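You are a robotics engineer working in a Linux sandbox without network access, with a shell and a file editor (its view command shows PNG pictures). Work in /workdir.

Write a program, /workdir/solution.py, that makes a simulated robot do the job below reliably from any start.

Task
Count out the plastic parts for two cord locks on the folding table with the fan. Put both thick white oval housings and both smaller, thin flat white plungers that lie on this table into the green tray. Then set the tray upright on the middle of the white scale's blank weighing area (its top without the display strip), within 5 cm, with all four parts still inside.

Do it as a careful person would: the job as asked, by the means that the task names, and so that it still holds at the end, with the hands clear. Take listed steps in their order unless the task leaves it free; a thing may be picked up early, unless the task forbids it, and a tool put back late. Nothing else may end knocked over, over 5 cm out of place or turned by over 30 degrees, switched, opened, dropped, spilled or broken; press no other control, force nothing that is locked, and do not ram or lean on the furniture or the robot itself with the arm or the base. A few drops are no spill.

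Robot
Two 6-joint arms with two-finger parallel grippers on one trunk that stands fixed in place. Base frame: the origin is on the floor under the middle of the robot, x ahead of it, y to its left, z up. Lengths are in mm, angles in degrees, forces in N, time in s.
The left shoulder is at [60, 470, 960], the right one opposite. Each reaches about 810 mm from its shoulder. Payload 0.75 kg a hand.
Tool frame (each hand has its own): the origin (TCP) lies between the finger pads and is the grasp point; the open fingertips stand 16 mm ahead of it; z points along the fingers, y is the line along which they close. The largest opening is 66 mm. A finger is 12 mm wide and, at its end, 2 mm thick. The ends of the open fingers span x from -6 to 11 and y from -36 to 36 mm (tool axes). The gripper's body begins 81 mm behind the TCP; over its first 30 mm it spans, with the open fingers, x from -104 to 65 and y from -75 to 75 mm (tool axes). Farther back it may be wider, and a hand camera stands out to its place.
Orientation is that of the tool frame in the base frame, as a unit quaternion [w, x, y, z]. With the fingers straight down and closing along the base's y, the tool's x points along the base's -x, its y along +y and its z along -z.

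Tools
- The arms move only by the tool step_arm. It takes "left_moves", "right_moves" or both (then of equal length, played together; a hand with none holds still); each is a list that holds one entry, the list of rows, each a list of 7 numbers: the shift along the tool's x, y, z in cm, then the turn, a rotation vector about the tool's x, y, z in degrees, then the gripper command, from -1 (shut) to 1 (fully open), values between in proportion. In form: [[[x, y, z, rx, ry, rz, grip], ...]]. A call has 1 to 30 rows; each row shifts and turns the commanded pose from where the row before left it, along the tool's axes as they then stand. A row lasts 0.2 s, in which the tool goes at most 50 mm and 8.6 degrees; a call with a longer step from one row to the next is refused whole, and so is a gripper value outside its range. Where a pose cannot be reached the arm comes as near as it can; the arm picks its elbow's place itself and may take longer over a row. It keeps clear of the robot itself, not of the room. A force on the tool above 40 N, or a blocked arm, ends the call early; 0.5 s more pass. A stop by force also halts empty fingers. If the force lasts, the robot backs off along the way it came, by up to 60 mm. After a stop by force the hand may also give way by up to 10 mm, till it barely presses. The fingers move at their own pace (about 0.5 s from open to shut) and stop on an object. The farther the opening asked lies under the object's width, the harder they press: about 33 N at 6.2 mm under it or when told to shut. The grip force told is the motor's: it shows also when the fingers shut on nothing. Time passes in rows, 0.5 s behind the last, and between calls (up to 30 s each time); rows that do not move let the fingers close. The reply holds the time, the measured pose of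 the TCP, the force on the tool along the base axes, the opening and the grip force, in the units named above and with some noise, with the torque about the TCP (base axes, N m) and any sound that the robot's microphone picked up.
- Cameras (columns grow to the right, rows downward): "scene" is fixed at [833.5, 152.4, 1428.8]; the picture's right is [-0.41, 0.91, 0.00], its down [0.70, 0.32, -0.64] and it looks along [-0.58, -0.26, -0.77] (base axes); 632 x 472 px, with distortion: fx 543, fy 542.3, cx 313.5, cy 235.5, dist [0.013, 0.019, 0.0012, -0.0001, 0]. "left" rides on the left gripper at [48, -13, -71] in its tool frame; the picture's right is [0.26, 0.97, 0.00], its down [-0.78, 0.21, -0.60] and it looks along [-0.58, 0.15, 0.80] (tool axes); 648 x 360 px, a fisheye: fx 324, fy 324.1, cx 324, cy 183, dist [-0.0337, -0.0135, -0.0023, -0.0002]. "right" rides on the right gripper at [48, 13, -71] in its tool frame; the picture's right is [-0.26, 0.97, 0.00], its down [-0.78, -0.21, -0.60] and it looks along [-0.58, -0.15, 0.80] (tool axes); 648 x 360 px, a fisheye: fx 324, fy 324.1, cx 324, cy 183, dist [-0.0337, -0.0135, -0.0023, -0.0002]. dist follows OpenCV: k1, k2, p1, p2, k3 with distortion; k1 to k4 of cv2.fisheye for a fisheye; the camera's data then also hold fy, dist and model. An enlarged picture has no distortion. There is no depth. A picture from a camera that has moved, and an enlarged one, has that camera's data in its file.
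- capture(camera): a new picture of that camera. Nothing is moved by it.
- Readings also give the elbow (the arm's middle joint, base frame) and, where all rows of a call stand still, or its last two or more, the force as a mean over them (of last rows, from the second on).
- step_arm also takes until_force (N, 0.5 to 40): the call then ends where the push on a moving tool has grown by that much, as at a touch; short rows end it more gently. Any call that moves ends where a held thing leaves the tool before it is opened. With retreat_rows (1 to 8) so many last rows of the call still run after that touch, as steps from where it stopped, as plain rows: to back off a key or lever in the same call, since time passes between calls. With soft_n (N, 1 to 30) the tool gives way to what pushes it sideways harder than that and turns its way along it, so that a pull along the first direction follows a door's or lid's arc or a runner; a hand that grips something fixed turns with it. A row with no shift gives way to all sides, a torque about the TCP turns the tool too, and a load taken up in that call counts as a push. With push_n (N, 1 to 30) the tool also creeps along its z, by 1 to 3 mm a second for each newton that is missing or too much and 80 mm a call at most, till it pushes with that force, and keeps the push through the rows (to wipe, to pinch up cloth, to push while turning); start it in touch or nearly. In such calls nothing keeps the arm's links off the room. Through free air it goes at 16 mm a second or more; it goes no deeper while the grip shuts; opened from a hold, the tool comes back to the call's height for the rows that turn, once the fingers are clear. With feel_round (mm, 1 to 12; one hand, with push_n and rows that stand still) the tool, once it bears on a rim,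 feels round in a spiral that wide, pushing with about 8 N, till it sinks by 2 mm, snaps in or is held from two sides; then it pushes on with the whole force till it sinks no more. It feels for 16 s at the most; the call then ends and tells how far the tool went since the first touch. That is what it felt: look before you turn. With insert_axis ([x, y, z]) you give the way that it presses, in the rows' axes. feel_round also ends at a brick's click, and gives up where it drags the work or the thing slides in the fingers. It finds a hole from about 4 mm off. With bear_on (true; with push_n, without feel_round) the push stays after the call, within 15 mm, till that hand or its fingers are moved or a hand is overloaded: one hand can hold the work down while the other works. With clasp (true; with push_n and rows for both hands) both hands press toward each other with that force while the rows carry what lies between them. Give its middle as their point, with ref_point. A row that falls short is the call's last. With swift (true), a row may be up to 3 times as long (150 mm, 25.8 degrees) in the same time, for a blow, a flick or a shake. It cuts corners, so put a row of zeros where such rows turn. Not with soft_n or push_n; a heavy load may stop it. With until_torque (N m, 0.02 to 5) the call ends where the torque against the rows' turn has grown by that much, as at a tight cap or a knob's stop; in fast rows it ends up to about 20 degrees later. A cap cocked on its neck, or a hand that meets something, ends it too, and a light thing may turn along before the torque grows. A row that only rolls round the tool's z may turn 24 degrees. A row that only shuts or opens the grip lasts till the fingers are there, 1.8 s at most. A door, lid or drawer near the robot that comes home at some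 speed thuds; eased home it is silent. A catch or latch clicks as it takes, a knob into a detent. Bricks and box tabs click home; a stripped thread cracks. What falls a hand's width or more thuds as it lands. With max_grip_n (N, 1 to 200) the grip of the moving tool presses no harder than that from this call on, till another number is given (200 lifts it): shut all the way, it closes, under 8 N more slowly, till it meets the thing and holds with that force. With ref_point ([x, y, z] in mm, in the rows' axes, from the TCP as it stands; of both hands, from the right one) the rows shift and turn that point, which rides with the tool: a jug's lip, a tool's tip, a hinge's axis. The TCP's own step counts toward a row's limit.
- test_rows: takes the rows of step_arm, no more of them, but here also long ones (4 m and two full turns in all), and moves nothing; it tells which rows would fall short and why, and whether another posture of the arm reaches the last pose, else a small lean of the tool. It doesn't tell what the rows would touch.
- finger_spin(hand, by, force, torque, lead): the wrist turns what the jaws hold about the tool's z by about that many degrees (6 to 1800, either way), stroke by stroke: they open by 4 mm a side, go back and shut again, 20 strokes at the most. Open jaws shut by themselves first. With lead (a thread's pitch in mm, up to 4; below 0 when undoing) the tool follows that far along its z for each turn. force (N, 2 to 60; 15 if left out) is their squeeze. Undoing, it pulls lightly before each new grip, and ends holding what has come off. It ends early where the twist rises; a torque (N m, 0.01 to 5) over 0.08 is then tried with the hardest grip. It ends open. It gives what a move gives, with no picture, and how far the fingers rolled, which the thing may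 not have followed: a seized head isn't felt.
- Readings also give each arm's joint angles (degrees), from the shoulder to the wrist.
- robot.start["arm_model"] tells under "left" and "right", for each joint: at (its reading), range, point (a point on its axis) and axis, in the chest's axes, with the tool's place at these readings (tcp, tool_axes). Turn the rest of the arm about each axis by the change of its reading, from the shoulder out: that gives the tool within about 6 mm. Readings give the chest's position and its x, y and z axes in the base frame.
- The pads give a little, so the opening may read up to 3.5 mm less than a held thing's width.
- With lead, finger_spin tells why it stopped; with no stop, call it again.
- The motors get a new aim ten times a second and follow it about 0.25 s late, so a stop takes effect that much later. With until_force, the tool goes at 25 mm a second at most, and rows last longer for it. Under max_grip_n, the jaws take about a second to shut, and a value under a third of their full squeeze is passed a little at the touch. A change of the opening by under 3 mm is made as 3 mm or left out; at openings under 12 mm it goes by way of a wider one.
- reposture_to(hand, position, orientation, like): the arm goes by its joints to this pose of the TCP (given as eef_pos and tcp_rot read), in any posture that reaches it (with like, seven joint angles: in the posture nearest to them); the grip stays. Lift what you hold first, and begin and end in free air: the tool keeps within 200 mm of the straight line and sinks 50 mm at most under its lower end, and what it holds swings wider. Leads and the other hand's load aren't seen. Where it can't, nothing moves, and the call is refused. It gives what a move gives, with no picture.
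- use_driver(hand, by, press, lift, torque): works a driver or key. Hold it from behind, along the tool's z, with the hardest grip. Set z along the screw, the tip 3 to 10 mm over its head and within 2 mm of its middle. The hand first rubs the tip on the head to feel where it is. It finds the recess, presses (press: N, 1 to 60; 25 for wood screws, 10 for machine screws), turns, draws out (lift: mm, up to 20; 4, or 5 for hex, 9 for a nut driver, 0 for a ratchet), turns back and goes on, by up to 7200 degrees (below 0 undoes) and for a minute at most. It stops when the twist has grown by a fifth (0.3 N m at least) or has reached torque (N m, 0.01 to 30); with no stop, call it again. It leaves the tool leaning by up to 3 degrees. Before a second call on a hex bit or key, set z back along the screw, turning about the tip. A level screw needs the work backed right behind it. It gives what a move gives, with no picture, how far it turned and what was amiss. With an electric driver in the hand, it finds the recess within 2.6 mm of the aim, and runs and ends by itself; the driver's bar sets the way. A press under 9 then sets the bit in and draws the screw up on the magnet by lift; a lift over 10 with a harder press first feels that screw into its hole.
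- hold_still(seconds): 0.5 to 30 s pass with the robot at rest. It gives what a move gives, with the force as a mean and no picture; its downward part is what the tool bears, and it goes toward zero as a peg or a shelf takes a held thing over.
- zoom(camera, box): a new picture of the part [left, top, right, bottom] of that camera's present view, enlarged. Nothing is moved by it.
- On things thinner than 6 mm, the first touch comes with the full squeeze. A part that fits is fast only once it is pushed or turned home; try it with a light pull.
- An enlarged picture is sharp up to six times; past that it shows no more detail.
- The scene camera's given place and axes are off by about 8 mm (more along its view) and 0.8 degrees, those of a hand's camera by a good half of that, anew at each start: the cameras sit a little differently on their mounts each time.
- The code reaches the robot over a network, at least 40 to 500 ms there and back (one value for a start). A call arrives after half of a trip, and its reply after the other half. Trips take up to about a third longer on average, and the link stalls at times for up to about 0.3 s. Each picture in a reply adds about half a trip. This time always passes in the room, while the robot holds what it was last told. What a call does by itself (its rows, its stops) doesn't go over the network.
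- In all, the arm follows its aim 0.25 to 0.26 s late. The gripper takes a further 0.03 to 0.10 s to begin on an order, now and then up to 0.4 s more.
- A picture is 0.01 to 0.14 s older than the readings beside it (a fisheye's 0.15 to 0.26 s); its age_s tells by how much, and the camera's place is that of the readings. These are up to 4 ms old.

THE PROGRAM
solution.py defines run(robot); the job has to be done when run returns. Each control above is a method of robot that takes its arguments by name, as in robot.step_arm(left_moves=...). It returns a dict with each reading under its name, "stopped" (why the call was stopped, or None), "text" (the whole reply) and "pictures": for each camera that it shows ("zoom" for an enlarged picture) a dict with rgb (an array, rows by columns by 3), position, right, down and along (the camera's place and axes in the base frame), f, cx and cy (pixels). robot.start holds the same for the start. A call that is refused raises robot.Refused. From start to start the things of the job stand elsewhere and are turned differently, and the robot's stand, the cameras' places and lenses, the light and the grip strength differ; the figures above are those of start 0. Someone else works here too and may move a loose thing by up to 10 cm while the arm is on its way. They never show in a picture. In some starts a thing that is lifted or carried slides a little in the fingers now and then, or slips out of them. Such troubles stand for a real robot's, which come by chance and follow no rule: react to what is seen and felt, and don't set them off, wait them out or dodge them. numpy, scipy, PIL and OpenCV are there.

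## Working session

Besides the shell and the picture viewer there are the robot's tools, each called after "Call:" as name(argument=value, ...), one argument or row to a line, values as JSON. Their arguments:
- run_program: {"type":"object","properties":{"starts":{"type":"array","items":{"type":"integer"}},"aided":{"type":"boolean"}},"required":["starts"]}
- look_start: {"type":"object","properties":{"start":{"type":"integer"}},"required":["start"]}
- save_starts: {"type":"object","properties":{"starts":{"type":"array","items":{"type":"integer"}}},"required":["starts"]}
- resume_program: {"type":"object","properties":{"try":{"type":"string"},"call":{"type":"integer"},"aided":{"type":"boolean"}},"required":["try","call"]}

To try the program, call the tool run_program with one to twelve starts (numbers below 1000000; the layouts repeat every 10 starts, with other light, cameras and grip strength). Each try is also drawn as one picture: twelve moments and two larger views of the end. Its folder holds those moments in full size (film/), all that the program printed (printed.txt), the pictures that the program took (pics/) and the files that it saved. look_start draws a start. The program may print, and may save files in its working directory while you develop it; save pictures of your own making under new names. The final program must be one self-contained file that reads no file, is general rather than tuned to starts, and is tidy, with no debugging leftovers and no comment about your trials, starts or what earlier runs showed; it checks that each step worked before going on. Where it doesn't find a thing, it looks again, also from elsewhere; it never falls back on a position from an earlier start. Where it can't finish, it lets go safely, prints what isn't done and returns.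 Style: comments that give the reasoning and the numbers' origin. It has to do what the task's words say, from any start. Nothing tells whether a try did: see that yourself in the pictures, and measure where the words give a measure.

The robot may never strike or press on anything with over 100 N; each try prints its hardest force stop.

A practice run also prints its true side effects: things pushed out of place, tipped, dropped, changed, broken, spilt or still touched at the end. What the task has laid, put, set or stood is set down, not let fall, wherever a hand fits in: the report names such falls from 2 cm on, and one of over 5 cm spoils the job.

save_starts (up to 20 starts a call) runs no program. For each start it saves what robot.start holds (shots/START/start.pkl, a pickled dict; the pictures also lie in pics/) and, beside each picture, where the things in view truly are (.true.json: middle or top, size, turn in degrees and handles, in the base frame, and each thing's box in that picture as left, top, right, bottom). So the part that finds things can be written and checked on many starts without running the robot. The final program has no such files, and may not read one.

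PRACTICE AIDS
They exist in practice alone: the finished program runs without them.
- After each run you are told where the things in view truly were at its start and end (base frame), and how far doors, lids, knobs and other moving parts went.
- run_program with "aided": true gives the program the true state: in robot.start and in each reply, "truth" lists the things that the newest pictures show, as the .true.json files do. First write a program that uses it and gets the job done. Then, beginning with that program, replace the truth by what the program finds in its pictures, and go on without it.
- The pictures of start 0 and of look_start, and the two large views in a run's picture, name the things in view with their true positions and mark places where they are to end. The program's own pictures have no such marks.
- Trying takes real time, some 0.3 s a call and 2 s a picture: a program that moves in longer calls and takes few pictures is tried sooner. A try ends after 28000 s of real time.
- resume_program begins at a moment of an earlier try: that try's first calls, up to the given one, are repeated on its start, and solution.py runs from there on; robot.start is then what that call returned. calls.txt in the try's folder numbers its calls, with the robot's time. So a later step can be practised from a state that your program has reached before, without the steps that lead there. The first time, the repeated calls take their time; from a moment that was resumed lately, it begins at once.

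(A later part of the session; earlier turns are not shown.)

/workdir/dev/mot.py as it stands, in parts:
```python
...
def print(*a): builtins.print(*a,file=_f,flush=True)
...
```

```bash
cd /workdir; md5sum solution.py; python3 - <<'E'
import numpy as np
D={500:((489,177,-4),(488,190),[(459,166,726),(489,192,724),(515,191,726),(491,170,724)]),
501:((496,145,-3),(488,140),[(526,127,726),(525,157,724),(495,131,726),(467,144,724)]),
502:((491,121,-86),(488,140),[(489,100,726),(499,149,724),(467,150,726),(498,126,724)]),
503:((487,174,179),(488,190),[(515,160,726),(459,155,724),(486,186,726),(513,185,724)]),
504:((448,140,84),(438,140),[(466,136,726),(450,167,724),(446,114,726),(431,143,724)]),
505:((502,190,87),(488,190),[(487,216,726),(517,214,724),(517,188,726),(505,162,724)]),
506:((534,189,-107),(538,190),[(524,161,726),(515,196,724),(544,187,726),(543,227,724)]),
507:((438,186,95),(438,190),[(443,162,726),(459,189,724),(423,186,726),(449,220,724)]),
508:((547,235,-94),(538,240),[(528,261,726),(558,229,724),(528,214,726),(555,262,724)]),
509:((496,288,69),(488,290),[(481,293,726),(473,270,724),(503,262,726),(516,307,724)])}
for s,(t,g,ps) in D.items():
    a=np.radians(t[2]);R=np.array([[np.cos(a),-np.sin(a)],[np.sin(a),np.cos(a)]])
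    o=(np.array(ps)[:,:2]-t[:2])@R
    print(s,'tray off target %.0f mm'%np.hypot(t[0]-g[0],t[1]-g[1]),'parts max |x|,|y| in tray',np.abs(o).max(0).round(),'(floor half 61, 46)')
E
ls runs/038_start505 runs/038_start505/film; grep -n -i "hold_still\|left the tool" runs/038_start505/calls.txt
```

```text
5326714ba93cfb7fa680034ed3a27a08  solution.py
500 tray off target 13 mm parts max |x|,|y| in tray [29. 16.] (floor half 61, 46)
501 tray off target 9 mm parts max |x|,|y| in tray [31. 16.] (floor half 61, 46)
502 tray off target 19 mm parts max |x|,|y| in tray [31. 22.] (floor half 61, 46)
503 tray off target 16 mm parts max |x|,|y| in tray [28. 19.] (floor half 61, 46)
504 tray off target 10 mm parts max |x|,|y| in tray [27. 18.] (floor half 61, 46)
505 tray off target 14 mm parts max |x|,|y| in tray [28. 16.] (floor half 61, 46)
506 tray off target 4 mm parts max |x|,|y| in tray [39. 20.] (floor half 61, 46)
507 tray off target 4 mm parts max |x|,|y| in tray [33. 21.] (floor half 61, 46)
508 tray off target 10 mm parts max |x|,|y| in tray [27. 21.] (floor half 61, 46)
509 tray off target 8 mm parts max |x|,|y| in tray [25. 16.] (floor half 61, 46)
runs/038_start505:
calls.txt
film
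film.png
pics
printed.txt
solution.py

runs/038_start505/film:
00_0s.png
01_71s.png
02_100s.png
03_177s.png
04_224s.png
05_297s.png
06_307s.png
07_373s.png
08_393s.png
09_486s.png
10_518s.png
11_557s.png
358:358 470.3 s hold_still
```

View /workdir/runs/038_start505/film.png

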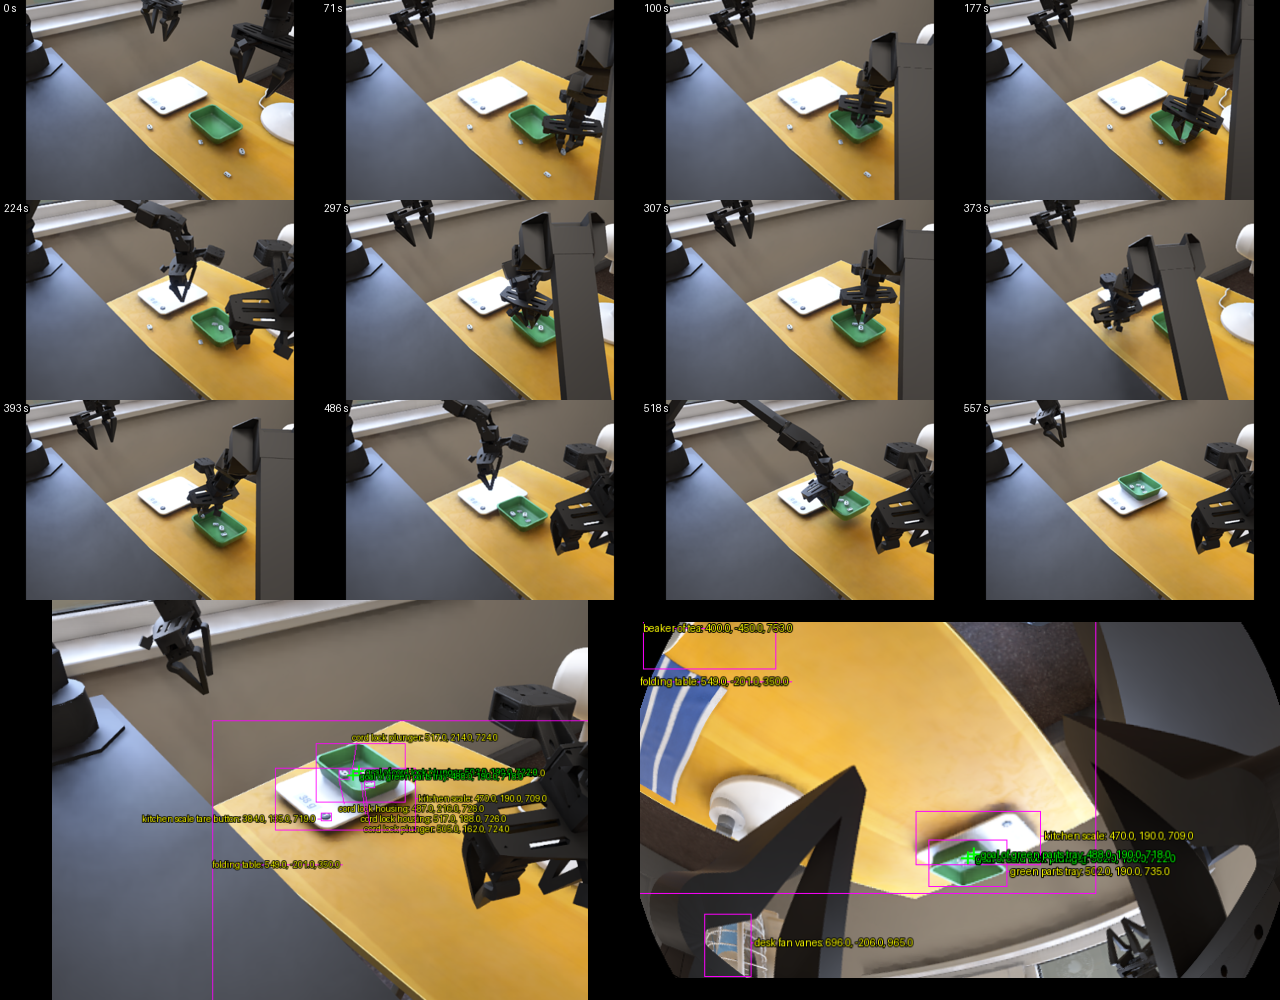

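```bash
cd /workdir; sed -n 340,364p runs/038_start505/calls.txt; python3 - <<'E'
import glob
from PIL import Image, ImageDraw
fs=[(str(s)+' end',sorted(glob.glob(f'runs/038_start{s}/film/*.png'))[-1]) for s in range(500,510)]
fs+=[('505 393s','runs/038_start505/film/08_393s.png'),('505 486s','runs/038_start505/film/09_486s.png')]
W,H=400,300
M=Image.new('RGB',(4*W,3*H))
for i,(n,f) in enumerate(fs):
    im=Image.open(f).convert('RGB');w,h=im.size
    im=im.crop((int(w*.25),int(h*.22),int(w*.85),int(h*.82))).resize((W,H),Image.LANCZOS)
    ImageDraw.Draw(im).text((4,4),n,fill=(255,255,0))
    M.paste(im,((i%4)*W,(i//4)*H))
M.save('/tmp/ends_038.png')
E
cmp solution.py runs/038_start505/solution.py && echo "solution.py is the one that was tried"
```

```text
340 443.5 s step_arm
341 443.9 s capture
342 446.8 s step_arm
343 447.1 s capture
344 448.8 s step_arm
345 450.1 s step_arm
346 451.3 s step_arm
347 452.6 s step_arm
348 453.9 s step_arm
349 457.3 s step_arm
350 459.4 s step_arm
351 460.5 s step_arm
352 460.9 s capture
353 461.4 s capture
354 463.1 s step_arm
355 464.5 s step_arm
356 466.0 s step_arm
357 468.0 s step_arm
358 470.3 s hold_still
359 472.8 s step_arm
360 474.5 s step_arm
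361 477.7 s step_arm
362 478.1 s capture
363 480.2 s step_arm
364 481.9 s step_arm
solution.py is the one that was tried
```

View /tmp/ends_038.png

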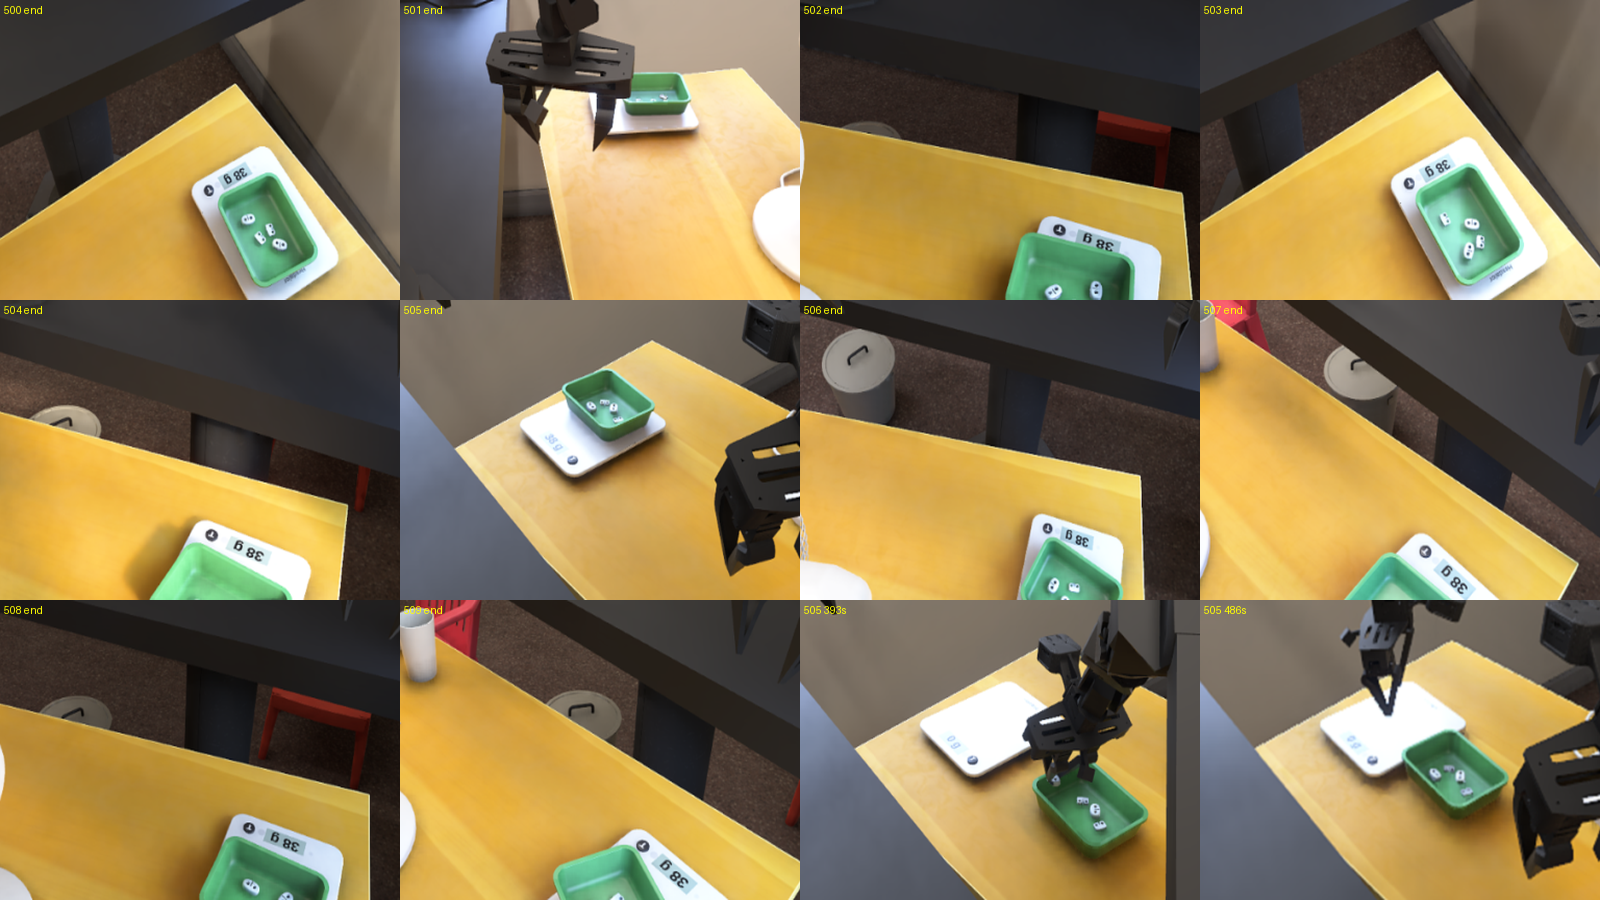

